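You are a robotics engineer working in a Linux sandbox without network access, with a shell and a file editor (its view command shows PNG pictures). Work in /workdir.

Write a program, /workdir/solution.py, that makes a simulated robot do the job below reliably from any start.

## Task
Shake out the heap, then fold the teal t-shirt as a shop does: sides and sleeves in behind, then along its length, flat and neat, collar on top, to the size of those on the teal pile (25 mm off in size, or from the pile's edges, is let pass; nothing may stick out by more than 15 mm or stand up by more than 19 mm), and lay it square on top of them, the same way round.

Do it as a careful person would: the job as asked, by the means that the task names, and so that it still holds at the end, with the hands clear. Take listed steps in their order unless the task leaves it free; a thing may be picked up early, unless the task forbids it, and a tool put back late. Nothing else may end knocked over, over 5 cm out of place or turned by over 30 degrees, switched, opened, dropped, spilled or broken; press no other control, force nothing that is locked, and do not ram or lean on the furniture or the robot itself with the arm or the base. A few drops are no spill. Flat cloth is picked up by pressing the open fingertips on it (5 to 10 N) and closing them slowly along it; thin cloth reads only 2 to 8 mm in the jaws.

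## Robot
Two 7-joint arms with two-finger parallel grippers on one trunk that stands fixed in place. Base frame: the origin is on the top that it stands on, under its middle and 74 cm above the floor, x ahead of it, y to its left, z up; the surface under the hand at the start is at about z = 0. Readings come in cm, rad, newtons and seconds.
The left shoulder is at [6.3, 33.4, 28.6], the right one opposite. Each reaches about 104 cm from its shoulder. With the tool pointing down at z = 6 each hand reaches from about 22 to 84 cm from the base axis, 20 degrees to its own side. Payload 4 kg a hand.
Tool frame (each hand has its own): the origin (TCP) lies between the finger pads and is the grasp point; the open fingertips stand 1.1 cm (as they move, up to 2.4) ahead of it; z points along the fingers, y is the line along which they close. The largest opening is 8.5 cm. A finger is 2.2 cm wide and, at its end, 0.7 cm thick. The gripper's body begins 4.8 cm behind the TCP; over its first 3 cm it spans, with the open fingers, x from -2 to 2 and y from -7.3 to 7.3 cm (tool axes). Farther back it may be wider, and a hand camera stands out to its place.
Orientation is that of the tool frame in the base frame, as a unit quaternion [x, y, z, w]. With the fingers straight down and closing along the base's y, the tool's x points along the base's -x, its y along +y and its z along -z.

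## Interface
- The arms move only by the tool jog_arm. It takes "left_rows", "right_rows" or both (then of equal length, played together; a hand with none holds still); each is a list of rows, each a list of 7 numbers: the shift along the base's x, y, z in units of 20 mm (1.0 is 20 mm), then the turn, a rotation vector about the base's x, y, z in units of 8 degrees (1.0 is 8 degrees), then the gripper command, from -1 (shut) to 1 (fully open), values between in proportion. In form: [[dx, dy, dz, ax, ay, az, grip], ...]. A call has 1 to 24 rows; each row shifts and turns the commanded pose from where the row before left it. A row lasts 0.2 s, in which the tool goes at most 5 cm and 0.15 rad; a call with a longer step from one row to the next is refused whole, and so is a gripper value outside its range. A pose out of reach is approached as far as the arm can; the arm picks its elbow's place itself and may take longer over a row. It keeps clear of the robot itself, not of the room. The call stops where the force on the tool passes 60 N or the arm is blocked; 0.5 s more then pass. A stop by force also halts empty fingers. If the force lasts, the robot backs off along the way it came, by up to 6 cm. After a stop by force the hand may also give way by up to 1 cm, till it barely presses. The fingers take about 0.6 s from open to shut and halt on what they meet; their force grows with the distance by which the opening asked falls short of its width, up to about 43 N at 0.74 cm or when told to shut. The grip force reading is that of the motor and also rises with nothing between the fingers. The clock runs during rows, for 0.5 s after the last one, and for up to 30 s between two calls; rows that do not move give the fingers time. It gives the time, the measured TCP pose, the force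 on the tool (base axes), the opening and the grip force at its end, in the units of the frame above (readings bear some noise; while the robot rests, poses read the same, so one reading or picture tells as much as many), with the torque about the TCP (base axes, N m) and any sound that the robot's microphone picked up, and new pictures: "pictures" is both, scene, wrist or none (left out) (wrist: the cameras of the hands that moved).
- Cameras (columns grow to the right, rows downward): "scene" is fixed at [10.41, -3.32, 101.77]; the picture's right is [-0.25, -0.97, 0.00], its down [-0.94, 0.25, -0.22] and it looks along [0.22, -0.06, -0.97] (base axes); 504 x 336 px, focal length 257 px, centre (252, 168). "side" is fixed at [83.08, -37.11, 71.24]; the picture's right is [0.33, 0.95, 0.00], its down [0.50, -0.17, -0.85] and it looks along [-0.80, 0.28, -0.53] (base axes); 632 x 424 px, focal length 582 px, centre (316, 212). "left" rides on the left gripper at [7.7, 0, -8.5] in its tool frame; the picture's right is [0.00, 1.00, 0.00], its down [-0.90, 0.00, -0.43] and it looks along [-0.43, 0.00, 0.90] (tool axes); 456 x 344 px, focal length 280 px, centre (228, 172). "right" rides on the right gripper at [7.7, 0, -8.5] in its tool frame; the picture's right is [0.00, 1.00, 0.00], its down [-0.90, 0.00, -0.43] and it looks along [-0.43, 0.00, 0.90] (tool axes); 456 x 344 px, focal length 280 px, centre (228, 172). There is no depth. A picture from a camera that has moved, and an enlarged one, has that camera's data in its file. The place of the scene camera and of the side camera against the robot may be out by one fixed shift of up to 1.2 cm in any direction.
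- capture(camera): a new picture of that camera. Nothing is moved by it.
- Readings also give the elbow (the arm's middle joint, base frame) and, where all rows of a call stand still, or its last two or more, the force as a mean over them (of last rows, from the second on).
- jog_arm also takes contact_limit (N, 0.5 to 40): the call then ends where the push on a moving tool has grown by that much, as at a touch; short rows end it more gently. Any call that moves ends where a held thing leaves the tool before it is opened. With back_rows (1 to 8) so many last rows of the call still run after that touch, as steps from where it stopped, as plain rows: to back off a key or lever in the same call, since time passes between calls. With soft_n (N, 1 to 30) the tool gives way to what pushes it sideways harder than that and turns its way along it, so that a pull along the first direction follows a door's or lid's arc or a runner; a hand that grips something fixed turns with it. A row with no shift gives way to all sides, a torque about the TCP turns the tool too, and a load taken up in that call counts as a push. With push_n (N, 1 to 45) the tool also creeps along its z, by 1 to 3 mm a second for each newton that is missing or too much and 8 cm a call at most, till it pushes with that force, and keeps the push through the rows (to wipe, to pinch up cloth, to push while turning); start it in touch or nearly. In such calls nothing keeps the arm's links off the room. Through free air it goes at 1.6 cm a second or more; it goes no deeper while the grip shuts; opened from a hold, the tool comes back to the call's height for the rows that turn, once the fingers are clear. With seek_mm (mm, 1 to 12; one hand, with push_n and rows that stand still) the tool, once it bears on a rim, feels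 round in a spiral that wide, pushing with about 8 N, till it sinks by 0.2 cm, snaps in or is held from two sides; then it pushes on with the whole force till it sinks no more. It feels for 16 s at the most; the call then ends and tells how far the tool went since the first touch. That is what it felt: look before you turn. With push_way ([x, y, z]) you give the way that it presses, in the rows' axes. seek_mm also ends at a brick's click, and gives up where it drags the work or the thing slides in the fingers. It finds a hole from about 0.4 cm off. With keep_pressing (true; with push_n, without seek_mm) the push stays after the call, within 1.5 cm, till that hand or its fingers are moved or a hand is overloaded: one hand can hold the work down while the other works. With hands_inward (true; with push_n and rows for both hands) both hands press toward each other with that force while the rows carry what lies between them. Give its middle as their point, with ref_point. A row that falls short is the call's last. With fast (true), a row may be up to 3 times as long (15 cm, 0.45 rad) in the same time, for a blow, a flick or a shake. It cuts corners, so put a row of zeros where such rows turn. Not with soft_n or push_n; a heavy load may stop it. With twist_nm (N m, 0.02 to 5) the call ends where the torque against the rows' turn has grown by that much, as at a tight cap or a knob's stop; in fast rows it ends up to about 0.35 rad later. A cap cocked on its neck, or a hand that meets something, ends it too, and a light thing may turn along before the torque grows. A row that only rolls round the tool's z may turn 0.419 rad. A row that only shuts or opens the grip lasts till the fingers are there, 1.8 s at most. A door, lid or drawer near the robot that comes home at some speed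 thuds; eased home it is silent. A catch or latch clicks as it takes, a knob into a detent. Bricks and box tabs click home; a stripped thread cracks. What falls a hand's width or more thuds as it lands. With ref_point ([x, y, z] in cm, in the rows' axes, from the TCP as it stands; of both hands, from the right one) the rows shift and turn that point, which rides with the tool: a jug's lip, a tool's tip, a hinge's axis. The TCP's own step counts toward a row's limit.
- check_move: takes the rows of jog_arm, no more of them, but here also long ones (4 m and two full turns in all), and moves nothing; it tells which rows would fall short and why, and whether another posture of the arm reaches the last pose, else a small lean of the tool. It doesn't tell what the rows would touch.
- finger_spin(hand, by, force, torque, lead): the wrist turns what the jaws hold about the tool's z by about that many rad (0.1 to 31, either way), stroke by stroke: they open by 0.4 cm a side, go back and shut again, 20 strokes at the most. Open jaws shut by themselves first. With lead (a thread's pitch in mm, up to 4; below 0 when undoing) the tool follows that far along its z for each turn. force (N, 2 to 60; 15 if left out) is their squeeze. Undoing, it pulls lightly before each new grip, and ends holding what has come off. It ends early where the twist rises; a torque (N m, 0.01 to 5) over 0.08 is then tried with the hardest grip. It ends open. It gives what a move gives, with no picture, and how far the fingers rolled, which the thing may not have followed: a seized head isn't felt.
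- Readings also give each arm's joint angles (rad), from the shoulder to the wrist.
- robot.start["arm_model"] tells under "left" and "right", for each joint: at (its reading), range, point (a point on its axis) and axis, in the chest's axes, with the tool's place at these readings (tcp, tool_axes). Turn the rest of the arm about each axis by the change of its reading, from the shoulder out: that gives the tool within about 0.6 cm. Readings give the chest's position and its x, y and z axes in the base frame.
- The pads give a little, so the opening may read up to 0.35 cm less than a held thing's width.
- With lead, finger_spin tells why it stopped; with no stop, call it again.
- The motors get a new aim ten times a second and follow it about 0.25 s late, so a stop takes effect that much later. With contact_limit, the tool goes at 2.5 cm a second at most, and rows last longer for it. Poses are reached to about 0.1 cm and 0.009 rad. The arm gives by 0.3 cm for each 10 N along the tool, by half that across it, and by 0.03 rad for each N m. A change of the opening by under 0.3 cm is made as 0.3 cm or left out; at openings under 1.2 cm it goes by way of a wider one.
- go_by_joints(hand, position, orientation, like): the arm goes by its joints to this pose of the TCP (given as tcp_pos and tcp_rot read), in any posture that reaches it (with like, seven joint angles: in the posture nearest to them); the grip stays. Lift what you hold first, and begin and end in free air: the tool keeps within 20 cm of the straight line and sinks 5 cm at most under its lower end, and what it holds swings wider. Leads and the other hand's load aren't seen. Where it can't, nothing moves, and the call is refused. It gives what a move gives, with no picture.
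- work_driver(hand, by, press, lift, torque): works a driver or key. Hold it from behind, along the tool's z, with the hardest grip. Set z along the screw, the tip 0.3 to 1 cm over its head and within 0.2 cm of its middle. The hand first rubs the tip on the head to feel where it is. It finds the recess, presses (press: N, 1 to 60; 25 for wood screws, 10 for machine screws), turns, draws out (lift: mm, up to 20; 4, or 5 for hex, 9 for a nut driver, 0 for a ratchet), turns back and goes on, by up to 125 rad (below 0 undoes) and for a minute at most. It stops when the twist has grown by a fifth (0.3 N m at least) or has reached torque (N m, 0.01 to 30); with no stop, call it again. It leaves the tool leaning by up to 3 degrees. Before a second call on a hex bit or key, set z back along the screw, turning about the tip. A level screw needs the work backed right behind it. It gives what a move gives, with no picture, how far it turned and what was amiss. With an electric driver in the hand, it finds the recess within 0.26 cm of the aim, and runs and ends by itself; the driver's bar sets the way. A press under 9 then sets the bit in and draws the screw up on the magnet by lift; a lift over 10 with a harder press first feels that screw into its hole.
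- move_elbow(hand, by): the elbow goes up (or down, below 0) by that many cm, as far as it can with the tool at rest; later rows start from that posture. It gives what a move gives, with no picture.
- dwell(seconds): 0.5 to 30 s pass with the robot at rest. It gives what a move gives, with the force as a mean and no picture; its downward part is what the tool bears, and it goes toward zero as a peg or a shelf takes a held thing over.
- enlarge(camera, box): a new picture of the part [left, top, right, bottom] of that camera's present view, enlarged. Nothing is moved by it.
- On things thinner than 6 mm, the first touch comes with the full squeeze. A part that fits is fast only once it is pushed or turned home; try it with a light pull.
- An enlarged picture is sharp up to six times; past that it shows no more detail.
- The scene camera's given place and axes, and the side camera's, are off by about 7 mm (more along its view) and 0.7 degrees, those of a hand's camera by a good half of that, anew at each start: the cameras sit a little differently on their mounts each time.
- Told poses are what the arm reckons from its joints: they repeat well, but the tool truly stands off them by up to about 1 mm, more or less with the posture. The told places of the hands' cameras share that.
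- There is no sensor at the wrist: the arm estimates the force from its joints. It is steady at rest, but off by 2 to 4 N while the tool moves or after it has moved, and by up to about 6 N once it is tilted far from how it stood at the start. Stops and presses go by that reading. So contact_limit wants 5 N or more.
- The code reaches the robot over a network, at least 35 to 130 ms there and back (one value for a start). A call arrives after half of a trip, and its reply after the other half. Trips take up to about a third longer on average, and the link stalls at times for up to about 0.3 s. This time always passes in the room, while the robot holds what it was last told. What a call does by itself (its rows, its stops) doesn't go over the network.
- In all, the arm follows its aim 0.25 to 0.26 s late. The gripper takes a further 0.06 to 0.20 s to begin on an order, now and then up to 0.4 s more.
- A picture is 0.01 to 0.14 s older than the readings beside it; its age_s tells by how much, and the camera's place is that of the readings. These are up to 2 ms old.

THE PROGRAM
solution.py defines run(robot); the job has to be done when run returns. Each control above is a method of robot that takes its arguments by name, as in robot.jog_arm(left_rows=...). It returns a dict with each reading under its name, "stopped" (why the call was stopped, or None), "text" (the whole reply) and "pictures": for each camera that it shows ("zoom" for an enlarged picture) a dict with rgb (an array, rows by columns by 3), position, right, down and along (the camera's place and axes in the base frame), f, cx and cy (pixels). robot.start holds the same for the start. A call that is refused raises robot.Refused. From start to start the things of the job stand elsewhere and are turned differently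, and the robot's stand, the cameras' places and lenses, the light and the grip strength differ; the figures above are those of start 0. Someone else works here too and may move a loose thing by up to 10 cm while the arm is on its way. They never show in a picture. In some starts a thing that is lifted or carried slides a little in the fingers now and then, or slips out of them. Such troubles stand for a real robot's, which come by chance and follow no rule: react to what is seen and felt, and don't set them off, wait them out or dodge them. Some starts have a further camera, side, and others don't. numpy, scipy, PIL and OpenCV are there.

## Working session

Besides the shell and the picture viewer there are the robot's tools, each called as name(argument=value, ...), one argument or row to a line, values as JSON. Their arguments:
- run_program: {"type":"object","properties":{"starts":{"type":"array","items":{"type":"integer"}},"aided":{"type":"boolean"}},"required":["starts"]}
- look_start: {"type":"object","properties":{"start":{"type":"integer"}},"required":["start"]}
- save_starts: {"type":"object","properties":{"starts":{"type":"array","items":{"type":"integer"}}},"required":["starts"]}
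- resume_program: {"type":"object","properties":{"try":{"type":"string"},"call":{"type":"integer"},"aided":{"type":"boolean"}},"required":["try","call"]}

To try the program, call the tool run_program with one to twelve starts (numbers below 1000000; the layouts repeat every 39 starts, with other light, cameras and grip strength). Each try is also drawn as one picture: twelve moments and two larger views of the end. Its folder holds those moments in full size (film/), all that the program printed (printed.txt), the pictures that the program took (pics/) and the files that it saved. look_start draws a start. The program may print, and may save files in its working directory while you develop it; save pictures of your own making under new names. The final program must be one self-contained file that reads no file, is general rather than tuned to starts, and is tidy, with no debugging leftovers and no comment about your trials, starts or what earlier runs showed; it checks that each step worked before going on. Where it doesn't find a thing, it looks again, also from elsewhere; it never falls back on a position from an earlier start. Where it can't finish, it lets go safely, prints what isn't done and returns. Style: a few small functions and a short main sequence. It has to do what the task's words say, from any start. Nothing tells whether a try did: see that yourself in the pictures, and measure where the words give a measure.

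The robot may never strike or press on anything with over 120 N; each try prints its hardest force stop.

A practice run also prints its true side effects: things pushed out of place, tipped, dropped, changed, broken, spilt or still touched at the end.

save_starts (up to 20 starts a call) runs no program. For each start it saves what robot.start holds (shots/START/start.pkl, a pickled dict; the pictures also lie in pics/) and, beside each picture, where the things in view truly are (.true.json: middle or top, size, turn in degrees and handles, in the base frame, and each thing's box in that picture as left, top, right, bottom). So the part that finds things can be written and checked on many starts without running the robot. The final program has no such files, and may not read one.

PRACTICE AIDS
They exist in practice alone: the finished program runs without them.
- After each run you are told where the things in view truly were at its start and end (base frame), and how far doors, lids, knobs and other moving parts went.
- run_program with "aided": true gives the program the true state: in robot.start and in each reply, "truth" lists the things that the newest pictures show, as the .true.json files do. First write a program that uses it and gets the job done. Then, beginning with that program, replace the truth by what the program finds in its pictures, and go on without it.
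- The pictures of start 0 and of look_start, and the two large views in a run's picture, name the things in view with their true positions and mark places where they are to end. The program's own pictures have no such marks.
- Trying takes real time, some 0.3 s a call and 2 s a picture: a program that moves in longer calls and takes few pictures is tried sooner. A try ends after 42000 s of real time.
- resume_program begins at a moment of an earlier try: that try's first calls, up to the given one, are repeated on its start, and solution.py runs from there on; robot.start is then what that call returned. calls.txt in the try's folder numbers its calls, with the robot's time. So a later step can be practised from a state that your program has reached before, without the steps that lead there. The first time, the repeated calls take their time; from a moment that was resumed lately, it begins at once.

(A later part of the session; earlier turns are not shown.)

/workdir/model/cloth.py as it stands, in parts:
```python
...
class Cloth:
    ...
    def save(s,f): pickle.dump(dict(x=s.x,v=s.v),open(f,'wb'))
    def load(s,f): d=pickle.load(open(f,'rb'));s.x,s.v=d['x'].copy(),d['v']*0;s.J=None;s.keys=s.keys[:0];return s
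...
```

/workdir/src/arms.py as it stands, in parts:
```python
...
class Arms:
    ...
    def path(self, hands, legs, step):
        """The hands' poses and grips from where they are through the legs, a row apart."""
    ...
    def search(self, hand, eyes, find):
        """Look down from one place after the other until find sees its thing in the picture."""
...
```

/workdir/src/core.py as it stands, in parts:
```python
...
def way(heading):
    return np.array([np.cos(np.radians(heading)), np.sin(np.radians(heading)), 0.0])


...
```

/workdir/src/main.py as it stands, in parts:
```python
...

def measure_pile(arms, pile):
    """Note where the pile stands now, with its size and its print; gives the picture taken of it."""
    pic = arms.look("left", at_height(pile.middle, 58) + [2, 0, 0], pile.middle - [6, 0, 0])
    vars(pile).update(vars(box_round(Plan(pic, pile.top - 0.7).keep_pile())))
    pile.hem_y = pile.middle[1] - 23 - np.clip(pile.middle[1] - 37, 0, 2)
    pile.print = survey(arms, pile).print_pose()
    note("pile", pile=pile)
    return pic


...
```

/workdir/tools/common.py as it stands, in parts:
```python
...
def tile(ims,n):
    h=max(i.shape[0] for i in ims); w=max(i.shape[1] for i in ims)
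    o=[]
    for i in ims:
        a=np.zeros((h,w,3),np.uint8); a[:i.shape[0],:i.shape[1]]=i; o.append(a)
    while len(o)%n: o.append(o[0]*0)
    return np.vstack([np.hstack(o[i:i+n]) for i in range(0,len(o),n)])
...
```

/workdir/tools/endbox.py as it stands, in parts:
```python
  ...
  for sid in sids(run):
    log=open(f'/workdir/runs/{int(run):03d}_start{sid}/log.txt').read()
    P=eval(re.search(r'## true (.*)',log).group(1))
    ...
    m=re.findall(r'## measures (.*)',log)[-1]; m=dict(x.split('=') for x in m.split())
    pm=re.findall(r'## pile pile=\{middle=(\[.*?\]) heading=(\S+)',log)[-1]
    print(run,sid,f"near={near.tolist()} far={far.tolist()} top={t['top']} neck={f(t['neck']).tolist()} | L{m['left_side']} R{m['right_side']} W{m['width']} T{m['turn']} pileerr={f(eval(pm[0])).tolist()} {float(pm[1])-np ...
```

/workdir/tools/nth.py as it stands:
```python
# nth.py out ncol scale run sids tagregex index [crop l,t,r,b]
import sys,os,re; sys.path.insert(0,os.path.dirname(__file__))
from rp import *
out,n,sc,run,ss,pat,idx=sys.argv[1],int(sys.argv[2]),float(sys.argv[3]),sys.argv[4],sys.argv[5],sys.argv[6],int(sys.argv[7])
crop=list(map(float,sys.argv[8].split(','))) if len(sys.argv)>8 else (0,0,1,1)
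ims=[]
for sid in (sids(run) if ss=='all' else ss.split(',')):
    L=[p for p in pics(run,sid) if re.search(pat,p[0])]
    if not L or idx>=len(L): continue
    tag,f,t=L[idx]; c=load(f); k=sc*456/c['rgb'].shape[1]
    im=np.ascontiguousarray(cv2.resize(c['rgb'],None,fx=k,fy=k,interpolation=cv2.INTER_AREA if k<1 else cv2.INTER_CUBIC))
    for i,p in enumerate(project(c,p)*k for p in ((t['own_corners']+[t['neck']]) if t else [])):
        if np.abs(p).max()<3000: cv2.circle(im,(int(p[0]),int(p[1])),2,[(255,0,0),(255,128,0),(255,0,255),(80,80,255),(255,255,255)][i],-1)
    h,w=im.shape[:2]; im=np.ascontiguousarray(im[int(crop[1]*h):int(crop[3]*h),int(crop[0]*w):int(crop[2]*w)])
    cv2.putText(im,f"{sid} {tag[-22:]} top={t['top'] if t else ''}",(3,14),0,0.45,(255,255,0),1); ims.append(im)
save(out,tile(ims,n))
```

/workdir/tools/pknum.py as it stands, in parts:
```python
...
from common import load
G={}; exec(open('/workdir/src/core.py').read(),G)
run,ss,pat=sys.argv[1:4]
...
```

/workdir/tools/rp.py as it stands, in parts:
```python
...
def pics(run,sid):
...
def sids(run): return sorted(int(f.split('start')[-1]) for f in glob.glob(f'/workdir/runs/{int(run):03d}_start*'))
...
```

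run_program(
  starts=[117,122,126,132,133,134,136,138,148,153,154,155],
)

```text
start 117: the program ran to its end; ended at 464 s after 189 calls; force stops 0; side effects: none; picture: runs/021_start117/film.png
truly, at the start (base frame, cm): teal t-shirt middle [18.2, -11.7, 4.4], its own corners (two of the hem, then the upper outer ends) [[27.6, -12.3, 0.4], [16.8, -13.4, 0.2], [28.1, -0.2, 1.2], [24.0, -18.6, 0.1]], the middle of its top edge [7.7, -6.9, 0.4], 12% lying open; folded teal t-shirt middle [36.9, 24.4, 2.9], turned 90.0 degrees; folded teal t-shirt middle [35.1, 25.3, 0.9], turned 87.0 degrees
truly, at the end (base frame, cm): teal t-shirt middle [38.2, 24.7, 5.0], its own corners (two of the hem, then the upper outer ends) [[25.6, 14.8, 4.1], [28.2, 36.9, 4.4], [30.7, 30.2, 4.4], [27.6, 25.1, 4.1]], the middle of its top edge [19.7, 25.4, 4.1], 31% lying open
Not done: the right side is off by 2.5; the width is off by 3.3

start 122: the program ran to its end; ended at 439 s after 185 calls; force stops 0; side effects: none; picture: runs/021_start122/film.png
truly, at the start (base frame, cm): teal t-shirt middle [35.9, 4.1, 4.4], its own corners (two of the hem, then the upper outer ends) [[45.1, 6.1, 0.4], [35.1, 2.0, 0.2], [42.2, 17.8, 1.2], [43.5, -1.0, 0.1]], the middle of its top edge [24.5, 5.8, 0.4], 12% lying open; folded teal t-shirt middle [48.3, 39.8, 2.9], turned 94.0 degrees; folded teal t-shirt middle [46.7, 40.1, 0.9], turned 91.0 degrees
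truly, at the end (base frame, cm): teal t-shirt middle [50.6, 39.7, 4.9], its own corners (two of the hem, then the upper outer ends) [[39.1, 28.3, 4.4], [36.8, 51.3, 4.4], [38.5, 41.5, 4.8], [42.5, 38.6, 5.0]], the middle of its top edge [32.2, 36.6, 4.1], 33% lying open
Not done: the width is off by 3.2

start 126: the program ran to its end; ended at 433 s after 188 calls; force stops 0; side effects: none; picture: runs/021_start126/film.png
truly, at the start (base frame, cm): teal t-shirt middle [24.8, -9.6, 4.4], its own corners (two of the hem, then the upper outer ends) [[34.3, -9.9, 0.4], [23.6, -11.4, 0.2], [34.4, 2.2, 1.2], [30.9, -16.4, 0.1]], the middle of its top edge [14.2, -5.2, 0.4], 12% lying open; folded teal t-shirt middle [44.9, 25.1, 2.9], turned 96.0 degrees; folded teal t-shirt middle [43.2, 25.1, 0.9], turned 93.0 degrees
truly, at the end (base frame, cm): teal t-shirt middle [47.0, 26.0, 5.1], its own corners (two of the hem, then the upper outer ends) [[35.7, 18.6, 4.1], [36.8, 38.7, 3.3], [38.5, 24.9, 5.0], [37.2, 25.6, 5.5]], the middle of its top edge [28.8, 24.2, 4.1], 31% lying open
The shirt lies folded on the pile.

start 132: the program ran to its end; ended at 457 s after 188 calls; force stops 0; side effects: none; picture: runs/021_start132/film.png
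truly, at the start (base frame, cm): teal t-shirt middle [26.1, 0.1, 4.4], its own corners (two of the hem, then the upper outer ends) [[35.4, 1.9, 0.4], [25.3, -1.9, 0.2], [32.9, 13.7, 1.2], [33.6, -5.2, 0.1]], the middle of its top edge [14.8, 2.2, 0.4], 12% lying open; folded teal t-shirt middle [47.2, 34.5, 2.9], turned 91.0 degrees; folded teal t-shirt middle [45.4, 35.1, 0.9], turned 89.0 degrees
truly, at the end (base frame, cm): teal t-shirt middle [50.7, 34.1, 4.8], its own corners (two of the hem, then the upper outer ends) [[38.2, 24.1, 4.3], [39.6, 48.0, 4.4], [38.8, 34.5, 4.6], [42.1, 35.7, 5.4]], the middle of its top edge [31.9, 32.3, 4.1], 33% lying open
Not done: the left side is off by 2.7; the right side is off by 2.4; the width is off by 4.2; the outline is off by 1.5

start 133: the program ran to its end; ended at 427 s after 181 calls; force stops 0; side effects: none; picture: runs/021_start133/film.png
truly, at the start (base frame, cm): teal t-shirt middle [31.6, -6.3, 4.4], its own corners (two of the hem, then the upper outer ends) [[41.0, -6.2, 0.3], [30.3, -8.2, 0.2], [40.5, 5.9, 1.2], [37.9, -12.8, 0.1]], the middle of its top edge [20.8, -2.3, 0.4], 12% lying open; folded teal t-shirt middle [52.2, 29.5, 2.9], turned 91.0 degrees; folded teal t-shirt middle [50.4, 30.1, 0.9], turned 89.0 degrees
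truly, at the end (base frame, cm): teal t-shirt middle [55.2, 29.8, 4.9], its own corners (two of the hem, then the upper outer ends) [[42.9, 23.0, 4.1], [45.2, 44.0, 5.3], [45.8, 29.1, 5.4], [46.3, 33.2, 5.4]], the middle of its top edge [36.9, 28.0, 4.1], 32% lying open
Not done: the width is off by 2.9

start 134: the program ran to its end; ended at 449 s after 186 calls; force stops 0; side effects: none; picture: runs/021_start134/film.png
truly, at the start (base frame, cm): teal t-shirt middle [30.1, -5.1, 4.4], its own corners (two of the hem, then the upper outer ends) [[39.6, -4.9, 0.4], [28.9, -7.0, 0.2], [38.9, 7.3, 1.2], [36.6, -11.5, 0.1]], the middle of its top edge [19.2, -1.3, 0.4], 12% lying open; folded teal t-shirt middle [49.2, 29.3, 2.9], turned 84.0 degrees; folded teal t-shirt middle [47.7, 30.7, 0.9], turned 81.0 degrees
truly, at the end (base frame, cm): teal t-shirt middle [51.9, 28.8, 5.0], its own corners (two of the hem, then the upper outer ends) [[37.8, 22.5, 4.3], [39.6, 38.7, 4.1], [44.8, 26.6, 4.5], [42.9, 28.2, 5.1]], the middle of its top edge [33.9, 30.8, 4.1], 30% lying open
The shirt lies folded on the pile.

start 136: the program ran to its end; ended at 405 s after 172 calls; force stops 0; side effects: none; picture: runs/021_start136/film.png
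truly, at the start (base frame, cm): teal t-shirt middle [17.0, 4.4, 4.4], its own corners (two of the hem, then the upper outer ends) [[26.3, 2.4, 0.4], [15.5, 2.9, 0.2], [28.5, 14.4, 1.2], [21.8, -3.3, 0.1]], the middle of its top edge [7.4, 10.7, 0.4], 12% lying open; folded teal t-shirt middle [41.4, 40.4, 2.9], turned 93.0 degrees; folded teal t-shirt middle [39.7, 40.7, 0.9], turned 91.0 degrees
truly, at the end (base frame, cm): teal t-shirt middle [44.0, 40.1, 4.9], its own corners (two of the hem, then the upper outer ends) [[30.9, 31.5, 4.2], [29.3, 51.3, 4.2], [34.0, 44.8, 4.9], [33.5, 40.0, 5.3]], the middle of its top edge [26.2, 38.0, 4.1], 30% lying open
Not done: the right side is off by 2.6

start 138: the program ran to its end; ended at 532 s after 223 calls; force stops 0; side effects: none; picture: runs/021_start138/film.png
truly, at the start (base frame, cm): teal t-shirt middle [22.0, -16.5, 4.4], its own corners (two of the hem, then the upper outer ends) [[31.3, -18.2, 0.4], [20.5, -18.1, 0.2], [33.1, -6.2, 1.2], [27.1, -24.1, 0.1]], the middle of its top edge [12.2, -10.5, 0.4], 12% lying open; folded teal t-shirt middle [39.0, 20.0, 2.9], turned 86.0 degrees; folded teal t-shirt middle [37.4, 21.4, 0.9], turned 83.0 degrees
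truly, at the end (base frame, cm): teal t-shirt middle [40.7, 21.8, 4.9], its own corners (two of the hem, then the upper outer ends) [[30.0, 13.3, 4.9], [35.5, 36.7, 0.4], [30.8, 25.8, 4.1], [29.3, 20.9, 4.0]], the middle of its top edge [21.6, 25.4, 4.1], 33% lying open
Not done: the collar is off by 2.2; the left side is off by 3.2; the width is off by 2.9; the turn is off by 6.2; the height is off by 2.2

start 148: the program ran to its end; ended at 429 s after 176 calls; force stops 0; side effects: none; picture: runs/021_start148/film.png
truly, at the start (base frame, cm): teal t-shirt middle [17.0, -10.0, 4.4], its own corners (two of the hem, then the upper outer ends) [[26.4, -10.6, 0.4], [15.6, -11.7, 0.2], [26.8, 1.6, 1.2], [22.9, -16.9, 0.1]], the middle of its top edge [6.5, -5.2, 0.4], 12% lying open; folded teal t-shirt middle [41.3, 25.3, 2.9], turned 92.0 degrees; folded teal t-shirt middle [39.5, 25.9, 0.9], turned 89.0 degrees
truly, at the end (base frame, cm): teal t-shirt middle [43.6, 24.7, 4.9], its own corners (two of the hem, then the upper outer ends) [[32.2, 14.3, 4.1], [32.2, 35.4, 4.3], [33.4, 24.5, 4.6], [33.7, 24.9, 5.3]], the middle of its top edge [24.9, 24.5, 4.1], 32% lying open
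Not done: the right side is off by 2.7; the width is off by 2.8

start 153: the program ran to its end; ended at 462 s after 188 calls; force stops 0; side effects: none; picture: runs/021_start153/film.png
truly, at the start (base frame, cm): teal t-shirt middle [29.3, -16.4, 4.4], its own corners (two of the hem, then the upper outer ends) [[38.7, -17.3, 0.4], [27.9, -18.1, 0.2], [39.5, -5.2, 1.2], [35.0, -23.5, 0.1]], the middle of its top edge [19.0, -11.3, 0.4], 12% lying open; folded teal t-shirt middle [52.2, 19.8, 2.9], turned 92.0 degrees; folded teal t-shirt middle [50.4, 20.3, 0.9], turned 90.0 degrees
truly, at the end (base frame, cm): teal t-shirt middle [53.5, 19.6, 5.1], its own corners (two of the hem, then the upper outer ends) [[40.3, 11.9, 4.1], [43.6, 32.3, 4.1], [45.4, 20.3, 4.8], [42.9, 21.7, 4.0]], the middle of its top edge [35.1, 18.9, 4.1], 30% lying open
The shirt lies folded on the pile.

start 154: the program ran to its end; ended at 542 s after 221 calls; force stops 0; side effects: none; picture: runs/021_start154/film.png
truly, at the start (base frame, cm): teal t-shirt middle [22.5, -5.5, 4.4], its own corners (two of the hem, then the upper outer ends) [[31.1, -1.6, 0.4], [22.1, -7.6, 0.2], [25.9, 9.3, 1.2], [31.0, -8.8, 0.1]], the middle of its top edge [11.0, -6.1, 0.4], 12% lying open; folded teal t-shirt middle [42.2, 29.5, 2.9], turned 91.0 degrees; folded teal t-shirt middle [40.4, 30.1, 0.9], turned 89.0 degrees
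truly, at the end (base frame, cm): teal t-shirt middle [39.3, -23.1, 3.5], its own corners (two of the hem, then the upper outer ends) [[50.6, -25.2, 0.2], [50.2, -26.0, 1.8], [29.1, -4.4, 2.7], [42.8, -29.1, 0.1]], the middle of its top edge [46.8, -22.0, 7.9], 16% lying open
trouble: the shirt does not lie front up 200.8
trouble: no sleeve lies open 349.1
trouble: no sleeve lies open 509.5
Not done: no sleeve lies open

start 155: the program ran to its end; ended at 460 s after 186 calls; force stops 0; side effects: none; picture: runs/021_start155/film.png
truly, at the start (base frame, cm): teal t-shirt middle [32.4, -15.5, 4.4], its own corners (two of the hem, then the upper outer ends) [[41.7, -13.8, 0.4], [31.5, -17.5, 0.2], [39.3, -1.9, 1.2], [39.8, -20.8, 0.1]], the middle of its top edge [21.1, -13.3, 0.4], 12% lying open; folded teal t-shirt middle [49.1, 19.2, 2.9], turned 84.0 degrees; folded teal t-shirt middle [47.6, 20.6, 0.9], turned 81.0 degrees
truly, at the end (base frame, cm): teal t-shirt middle [52.0, 19.6, 5.0], its own corners (two of the hem, then the upper outer ends) [[40.8, 10.3, 4.1], [42.7, 31.1, 4.1], [41.8, 24.2, 4.1], [41.5, 21.6, 4.0]], the middle of its top edge [32.9, 21.6, 4.1], 33% lying open
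Not done: the width is off by 3.0
```

```bash
cd /workdir && for s in 117 122 126 132 133 134 136 138 148 153 154 155; do echo "== $s"; grep -E "^## (SNAG|TROUBLE|skew|packet|strip|measures)" runs/021_start$s/log.txt | awk '/measures/{m=$0;next}{print} END{print m}' | cut -c1-210; done; python tools/nth.py view/a.png 4 1.0 21 all ^pat_flat -2 0.12,0,0.88,1
```

```text
== 117
## strip box={middle=[24.3, -33.5, 0.0] heading=87.93 length=67.68 width=26.73} sides=[[0.2, 26.1], [0.0, 26.5], [12.7, 26.4], [-0.0, 26.5], [-0.0, 25.9]]
## packet box={middle=[35.8, -14.7, 0.0] heading=81.25 length=34.81 width=28.72}
## skew skew=-0.28 square=-2.68
## measures collar=-2.01 fold=-0.9 length=0.51 left_side=1.15 right_side=2.45 width=3.3 turn=-5.18 outline=0.97 height=0.9
== 122
## strip box={middle=[31.1, -19.2, 0.0] heading=87.37 length=68.39 width=27.72} sides=[[-2.8, 24.2], [-1.8, 25.2], [9.4, 25.9], [0.2, 26.3], [-0.0, 26.1]]
## packet box={middle=[39.7, -9.6, 0.0] heading=82.87 length=35.05 width=28.69}
## skew skew=-0.29 square=1.39
## measures collar=-0.8 fold=0.56 length=0.76 left_side=2.02 right_side=2.12 width=3.24 turn=4.59 outline=0.79 height=0.9
== 126
## strip box={middle=[26.6, -31.9, 0.0] heading=88.87 length=69.08 width=27.78} sides=[[-0.4, 26.9], [0.1, 27.1], [15.2, 27.5], [0.0, 27.4], [0.2, 26.3]]
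## packet box={middle=[37.3, -12.8, 0.0] heading=83.86 length=36.05 width=29.02}
## skew skew=-0.19 square=2.99
## measures collar=-0.85 fold=0.41 length=0.66 left_side=1.37 right_side=0.87 width=1.64 turn=0.69 outline=0.56 height=0.71
== 132
## strip box={middle=[28.0, -23.0, 0.0] heading=90.0 length=68.7 width=27.3} sides=[[-0.4, 26.0], [-0.1, 26.6], [13.4, 26.9], [-0.1, 26.9], [-0.1, 26.6]]
## packet box={middle=[37.8, -7.9, 0.0] heading=83.66 length=37.24 width=29.02}
## skew skew=-0.97 square=-4.32
## measures collar=0.22 fold=0.6 length=-0.22 left_side=2.65 right_side=2.45 width=4.2 turn=4.24 outline=1.46 height=1.1
== 133
## strip box={middle=[32.5, -27.3, 0.0] heading=90.0 length=67.8 width=27.3} sides=[[-0.7, 26.4], [-0.1, 26.6], [11.2, 26.2], [0.3, 25.8], [0.5, 25.4]]
## packet box={middle=[39.1, -10.2, 0.0] heading=83.99 length=34.55 width=27.43}
## skew skew=-1.15 square=-3.37
## measures collar=0.54 fold=0.97 length=-0.17 left_side=1.55 right_side=1.65 width=2.9 turn=1.17 outline=0.42 height=1.0
== 134
## strip box={middle=[32.8, -24.8, 0.0] heading=90.37 length=69.31 width=26.9} sides=[[0.2, 26.3], [0.4, 26.8], [10.1, 26.9], [0.4, 26.5], [0.2, 25.7]]
## packet box={middle=[40.3, -9.0, 0.0] heading=85.5 length=34.76 width=27.14}
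## skew skew=0.89 square=-5.44
## measures collar=0.46 fold=0.91 length=-0.15 left_side=0.27 right_side=1.57 width=1.54 turn=2.2 outline=0.82 height=0.8
== 136
## strip box={middle=[27.7, -19.0, 0.0] heading=88.93 length=68.39 width=26.29} sides=[[-0.4, 25.1], [0.0, 25.9], [14.3, 25.7], [0.3, 25.8], [0.7, 25.7]]
## packet box={middle=[38.3, -8.9, 0.0] heading=79.8 length=34.69 width=27.58}
## skew skew=-0.38 square=0.68
## measures collar=0.45 fold=1.38 length=0.34 left_side=0.41 right_side=2.61 width=2.12 turn=1.74 outline=0.94 height=0.9
== 138
## strip box={middle=[25.2, -37.3, 0.0] heading=86.8 length=69.33 width=28.69} sides=[[-0.6, 27.1], [-1.0, 27.2], [18.1, 27.5], [-0.1, 26.7], [0.1, 26.3]]
## packet box={middle=[36.6, -18.1, 0.0] heading=82.52 length=37.44 width=28.7}
## skew skew=-1.1 square=-8.63
## measures collar=-2.21 fold=0.26 length=1.87 left_side=3.19 right_side=0.89 width=2.87 turn=-6.24 outline=0.78 height=2.2
== 148
## strip box={middle=[24.8, -33.0, 0.0] heading=86.55 length=69.41 width=27.25} sides=[[-0.1, 26.5], [0.1, 26.9], [15.6, 26.7], [-0.1, 26.5], [-0.1, 26.0]]
## packet box={middle=[37.4, -16.0, 0.0] heading=71.77 length=35.7 width=28.27}
## skew skew=-0.72 square=-2.32
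## measures collar=-0.96 fold=1.01 length=1.36 left_side=1.07 right_side=2.67 width=2.84 turn=-2.71 outline=0.97 height=0.9
== 153
## strip box={middle=[30.8, -37.6, 0.0] heading=90.9 length=68.37 width=26.4} sides=[[-0.1, 25.7], [0.4, 26.2], [8.6, 26.0], [0.1, 25.6], [-0.0, 24.9]]
## packet box={middle=[39.2, -19.2, 0.0] heading=82.06 length=34.94 width=27.87}
## skew skew=-0.37 square=-2.88
## measures collar=-1.17 fold=0.15 length=0.72 left_side=0.25 right_side=1.25 width=0.3 turn=-1.51 outline=0.94 height=1.25
== 154
## TROUBLE amiss=the shirt does not lie front up
## TROUBLE amiss=no sleeve lies open
## TROUBLE amiss=no sleeve lies open

== 155
## strip box={middle=[34.0, -37.9, 0.0] heading=90.93 length=68.96 width=28.01} sides=[[0.2, 28.1], [0.7, 28.0], [11.5, 27.7], [0.3, 27.3], [0.6, 26.7]]
## packet box={middle=[40.9, -18.9, 0.0] heading=86.63 length=36.96 width=29.98}
## skew skew=0.68 square=-5.68
## measures collar=-0.59 fold=0.66 length=0.64 left_side=1.88 right_side=1.38 width=2.96 turn=-1.26 outline=0.79 height=1.19
```

View /workdir/view/a.png

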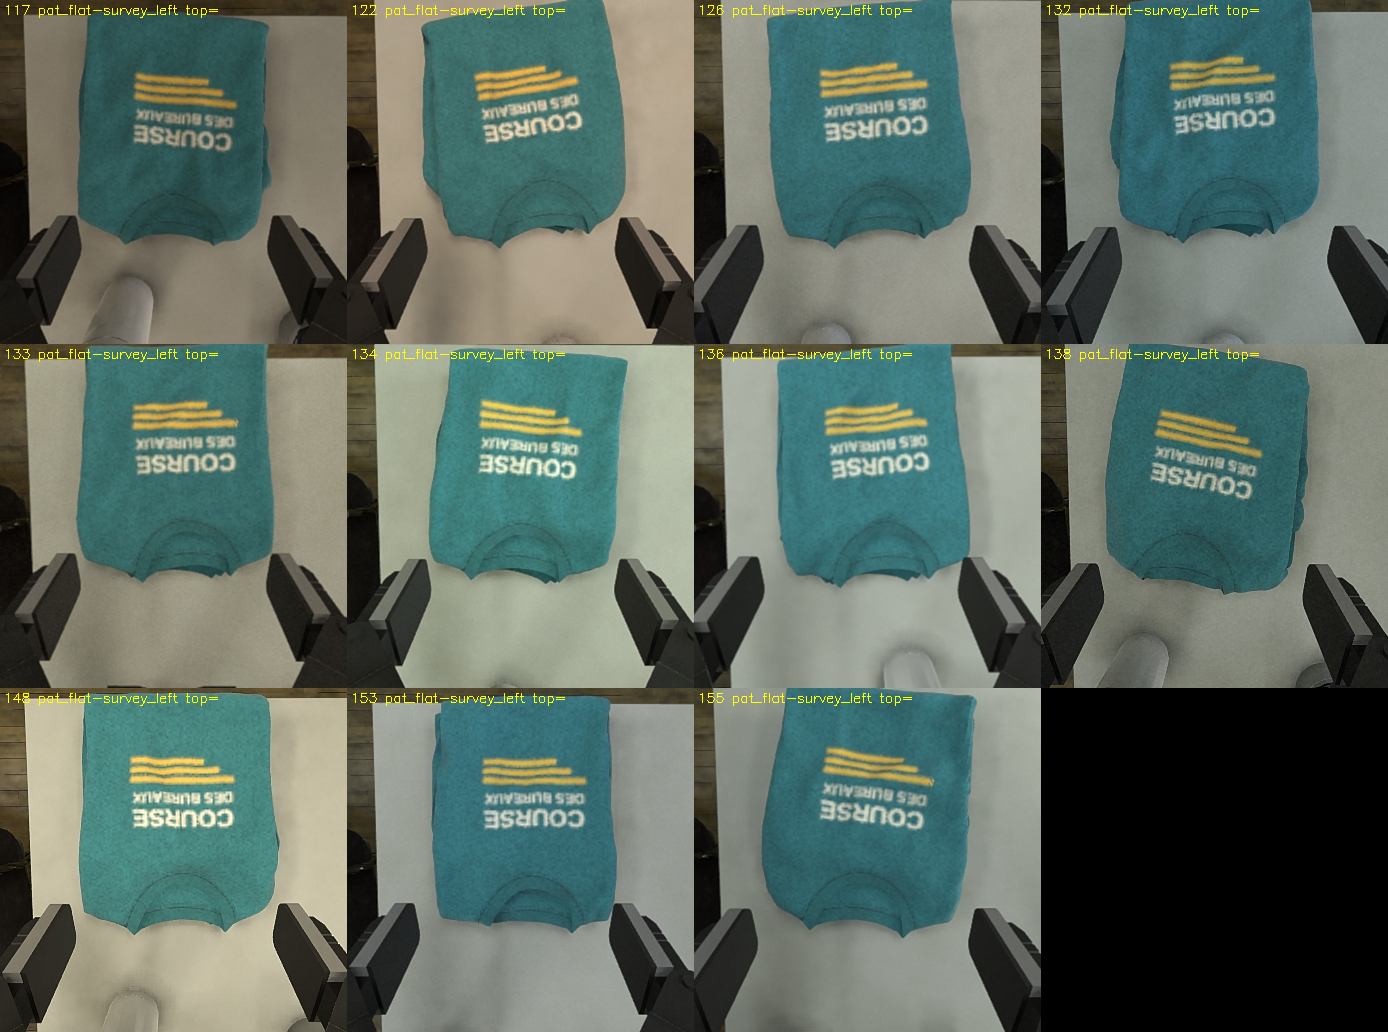

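```bash
cd /workdir && cat > tools/outline.py <<'E'
"""outline.py RUN [index]: the last look at the pile from straight above, with the pile's rectangle (28.6 x 37.2) and the 2.5 cm band"""
import sys,re,os; sys.path.insert(0,os.path.dirname(__file__))
from rp import *
G={}; exec(open('/workdir/src/core.py').read(),G); way=G['way']
run=sys.argv[1]; which=sys.argv[2] if len(sys.argv)>2 else 'last'; ims=[]
def sheet(pic,mid,h,z,res=0.125):
    u,v=np.meshgrid(np.arange(23,-23,-res),np.arange(20,-20,-res),indexing='ij')
    xyz=np.r_[mid[:2],z]+u[...,None]*way(h)+v[...,None]*way(h+90)
    return u,v,np.uint8(np.clip(G['lookup'](pic,pic['rgb'],xyz),0,255)),G['lookup'](pic,G['colours'](pic)[0],xyz)>0.5
def prof(u,v,m): 
    m=G['largest'](m); return np.array([[v[r][m[r]].max(),v[r][m[r]].min()] if m[r].any() else [np.nan]*2 for r in [np.argmin(abs(u[:,0]-x)) for x in (-12,-8,-4,0,5,10,15)]])
for sid in sids(run):
    log=open(f'/workdir/runs/{int(run):03d}_start{sid}/log.txt').read()
    P=pics(run,sid); E=[p for p in P if re.search('^(pat|end)',p[0])]
    if not E: continue
    k=P.index(E[0]); B=[p for p in P[:k] if 'measure_pile' in p[0]][-2:]
    pm=re.findall(r'## pile pile=\{middle=(\[.*?\]) heading=(\S+)',log[:log.index('## lumps')])[-1]; mid,h=np.array(eval(pm[0])),float(pm[1])
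    pair=E[-2:] if which=='last' else E[:2]
    u,v,im,m=sheet(load(pair[1][1]),mid,h,4.7); _,_,im0,m0=sheet(load(pair[0][1]),mid,h,4.7); im[u<-2]=im0[u<-2]; m[u<-2]=m0[u<-2]
    _,_,_,mb=sheet(load(B[1][1]),mid,h,3.0)
    p,pb=prof(u,v,m),prof(u,v,mb)
    print(sid,'L',p[:,0].round(1),'R',(-p[:,1]).round(1),'W %.1f'%(np.nanmax(p[:,0])-np.nanmin(p[:,1])),'pile',pb[3].round(1))
    im=np.ascontiguousarray(np.uint8(np.clip(im*(150/np.percentile(im[m][:,1],60)),0,255)))
    for d,c in((0,(255,0,0)),(2.5,(0,0,255))): cv2.rectangle(im,(int((20-14.3-d)*8),int((23-18.6-d)*8)),(int((20+14.3+d)*8),int((23+18.6+d)*8)),c,1)
    cv2.putText(im,str(sid),(3,14),0,0.5,(255,0,255),2); ims.append(im)
save('/workdir/view/a.png',tile(ims,4))
E
python tools/outline.py 21 first; python tools/outline.py 21
```

```text
117 L [15.4 15.4 15.1 14.6 14.2 13.8 13.5] R [13.9 15.2 15.1 14.5 14.2 14.2 14.2] W 30.6 pile [ 13.1 -13.5]
122 L [13.4 15.4 16.1 15.6 15.1 14.6 14.1] R [15.8 16.2 16.4 16.  15.5 15.1 14.2] W 32.5 pile [ 13.2 -13.5]
126 L [15.6 16.1 16.1 15.5 15.  14.4 14.4] R [14.9 15.6 15.4 14.9 14.4 14.4 14. ] W 31.8 pile [ 13.4 -14. ]
132 L [15.4 15.6 16.5 16.2 15.6 14.8 13.8] R [16.4 17.2 16.9 16.5 16.1 15.6 15.2] W 33.8 pile [ 13.9 -13.8]
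133 L [15.6 15.9 15.5 14.8 14.2 13.5 13. ] R [15.2 15.6 15.5 15.1 14.8 14.5 14.2] W 31.5 pile [ 13.1 -13.6]
134 L [14.  14.2 14.1 14.  13.6 13.2 13.1] R [15.2 15.8 15.2 14.9 14.5 14.2 14.1] W 30.0 pile [ 13.  -13.8]
136 L [13.9 14.4 14.4 14.1 13.6 13.2 12.8] R [15.4 15.6 15.4 15.1 14.8 14.4 14. ] W 30.0 pile [ 13.4 -13.8]
138 L [16.2 16.5 16.8 17.  16.5 15.9 15.1] R [13.9 14.6 14.1 14.1 14.2 13.9 13.9] W 31.6 pile [ 13.2 -14.1]
148 L [14.9 15.4 15.5 14.6 13.8 13.8 13.5] R [16.  16.5 17.1 15.9 15.5 15.5 15.2] W 32.6 pile [ 13.4 -13.6]
153 L [13.6 14.  14.2 14.1 13.9 13.5 13.5] R [14.9 15.  14.6 14.  13.9 13.6 13.4] W 29.2 pile [ 13.5 -13.5]
155 L [15.9 16.8 16.6 16.1 15.8 15.  14.5] R [15.8 16.2 16.4 15.9 15.4 15.  14.8] W 33.1 pile [ 13.6 -14.2]
117 L [15.2 15.2 14.9 14.9 14.9 13.9 13.4] R [14.  15.5 14.9 14.6 14.4 14.4 14.6] W 30.8 pile [ 13.1 -13.5]
122 L [13.2 15.4 15.9 15.5 15.2 14.5 14.1] R [15.4 15.9 15.9 16.  15.8 15.1 14.4] W 31.9 pile [ 13.2 -13.5]
126 L [15.5 15.9 16.  15.8 15.1 14.8 14.2] R [15.  15.6 15.5 15.1 14.6 14.6 14.4] W 31.6 pile [ 13.4 -14. ]
132 L [15.4 15.2 16.5 16.4 15.6 14.8 13.6] R [16.  16.9 16.6 16.6 16.4 15.8 15.2] W 33.4 pile [ 13.9 -13.8]
133 L [15.2 15.8 15.4 14.8 14.4 13.8 13.1] R [15.4 15.8 15.6 15.1 14.8 14.5 14.5] W 31.5 pile [ 13.1 -13.6]
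134 L [13.9 14.2 14.2 13.9 13.9 13.1 13. ] R [15.2 15.8 15.5 15.1 14.8 14.4 14.2] W 30.0 pile [ 13.  -13.8]
136 L [13.9 14.4 14.4 14.2 13.8 13.2 12.9] R [15.9 16.  15.9 15.6 14.9 14.6 14.4] W 30.4 pile [ 13.4 -13.8]
138 L [16.4 16.8 17.  17.  16.5 15.8 14.9] R [13.8 14.4 14.5 14.9 14.5 14.  13.6] W 31.9 pile [ 13.2 -14.1]
148 L [15.1 15.4 15.1 14.4 14.  13.9 13.4] R [15.9 16.6 16.8 15.9 15.5 15.5 15.5] W 32.1 pile [ 13.4 -13.6]
153 L [13.8 14.  14.2 14.2 14.1 13.8 13.5] R [14.9 15.1 14.8 14.2 13.9 13.9 13.5] W 29.4 pile [ 13.5 -13.5]
155 L [15.5 16.5 16.8 16.5 15.9 15.  14.5] R [15.9 16.  16.1 15.9 15.4 15.  14.8] W 32.9 pile [ 13.6 -14.2]
```

View /workdir/view/a.png

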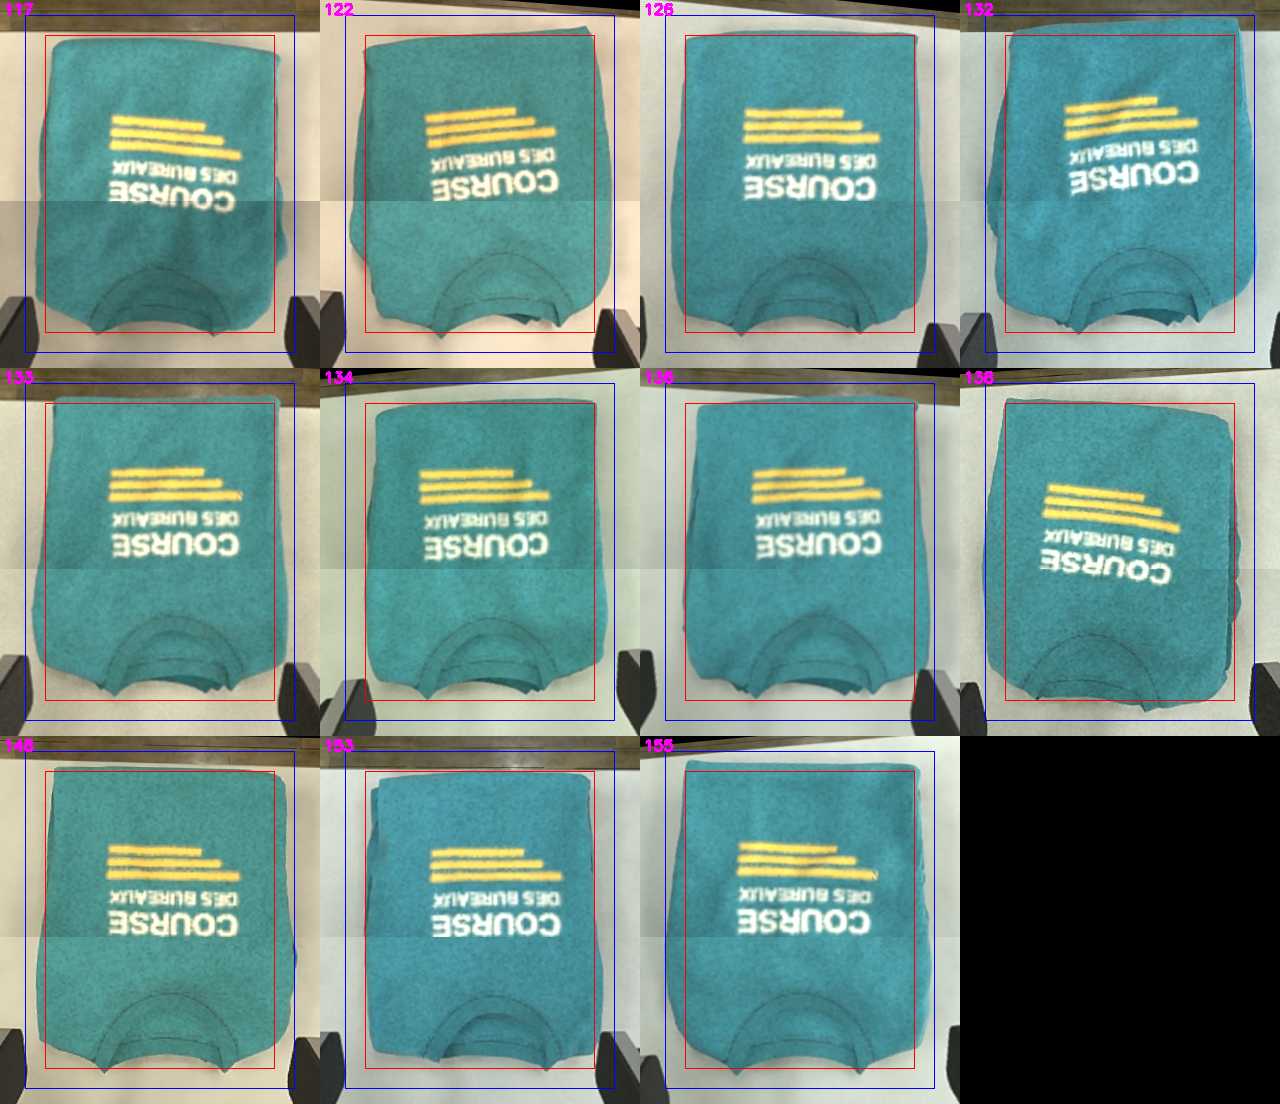

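```bash
cd /workdir && grep -E "^## " runs/021_start154/log.txt | cut -c1-200 | head -40; python tools/rp.py view/a.png 4 0.9 raw 21 154 "overview|bare_shoulder_right|release"; python tools/nth.py view/b.png 4 1.0 21 all check_packet 0 0.12,0,0.88,0.9
```

```text
## pile pile={middle=[42.6, 29.2, 0.0] heading=-0.0 length=35.4 width=27.9 top=3.85 hem_y=6.25 print=[8.5, 1.4, -1.9]}
## true []
## far far=62.7
## took widths=[850.0, 43.0] forces=[0.0, 40.0]
## tip first=[42.5, -6.2, 23.3] tip=[40.8, -8.0, 23.1] length=75.39
## diagonal neck=[37.7, -51.0, 0.0] heading=134.01 score=0.8 yellow=25.74 off=[-14.1, 6.5, 0.0]
## took widths=[29.0, 25.0] forces=[40.2, 39.4]
## flat area=2775.69 yellow=0.0
## collar neck=[32.2, -61.4, 0.0] heading=87.85 score=0.85 yellow=0.0
## line side=[56.0, -4.2, 0.0] shoulder=[52.7, -55.9, 0.0] hem=[53.3, 1.6, 0.0] length=57.53 area=2775.69
## took widths=[40.0, 32.0] forces=[39.6, 39.5]
## TROUBLE amiss=the shirt does not lie front up
## took widths=[853.0, 47.0] forces=[0.1, 40.0]
## tip first=[46.3, -9.1, 23.5] tip=[48.3, -6.4, 23.8] length=75.01
## diagonal neck=[18.9, -46.3, 0.0] heading=112.62 score=0.8 yellow=0.0 off=[-8.0, 17.5, 0.0]
## tip first=[47.9, 10.3, 19.5] tip=[49.0, 8.0, 20.5] length=78.55
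## diagonal neck=[45.1, -51.0, 0.0] heading=147.75 score=0.68 yellow=12.6 off=[-20.7, -2.3, 0.0]
## TROUBLE amiss=no sleeve lies open
## took widths=[853.0, 32.0] forces=[0.1, 39.8]
## tip first=[43.4, -6.8, 27.2] tip=[46.0, -3.8, 27.3] length=71.17
## diagonal neck=[47.3, -52.9, 0.0] heading=157.33 score=0.61 yellow=0.0 off=[-26.9, -12.1, 0.0]
## tip first=[47.1, 9.7, 20.0] tip=[47.2, 9.5, 20.1] length=78.85
## diagonal neck=[12.2, -58.8, 0.0] heading=100.72 score=0.64 yellow=0.0 off=[-0.2, 4.3, 0.0]
## TROUBLE amiss=no sleeve lies open
```

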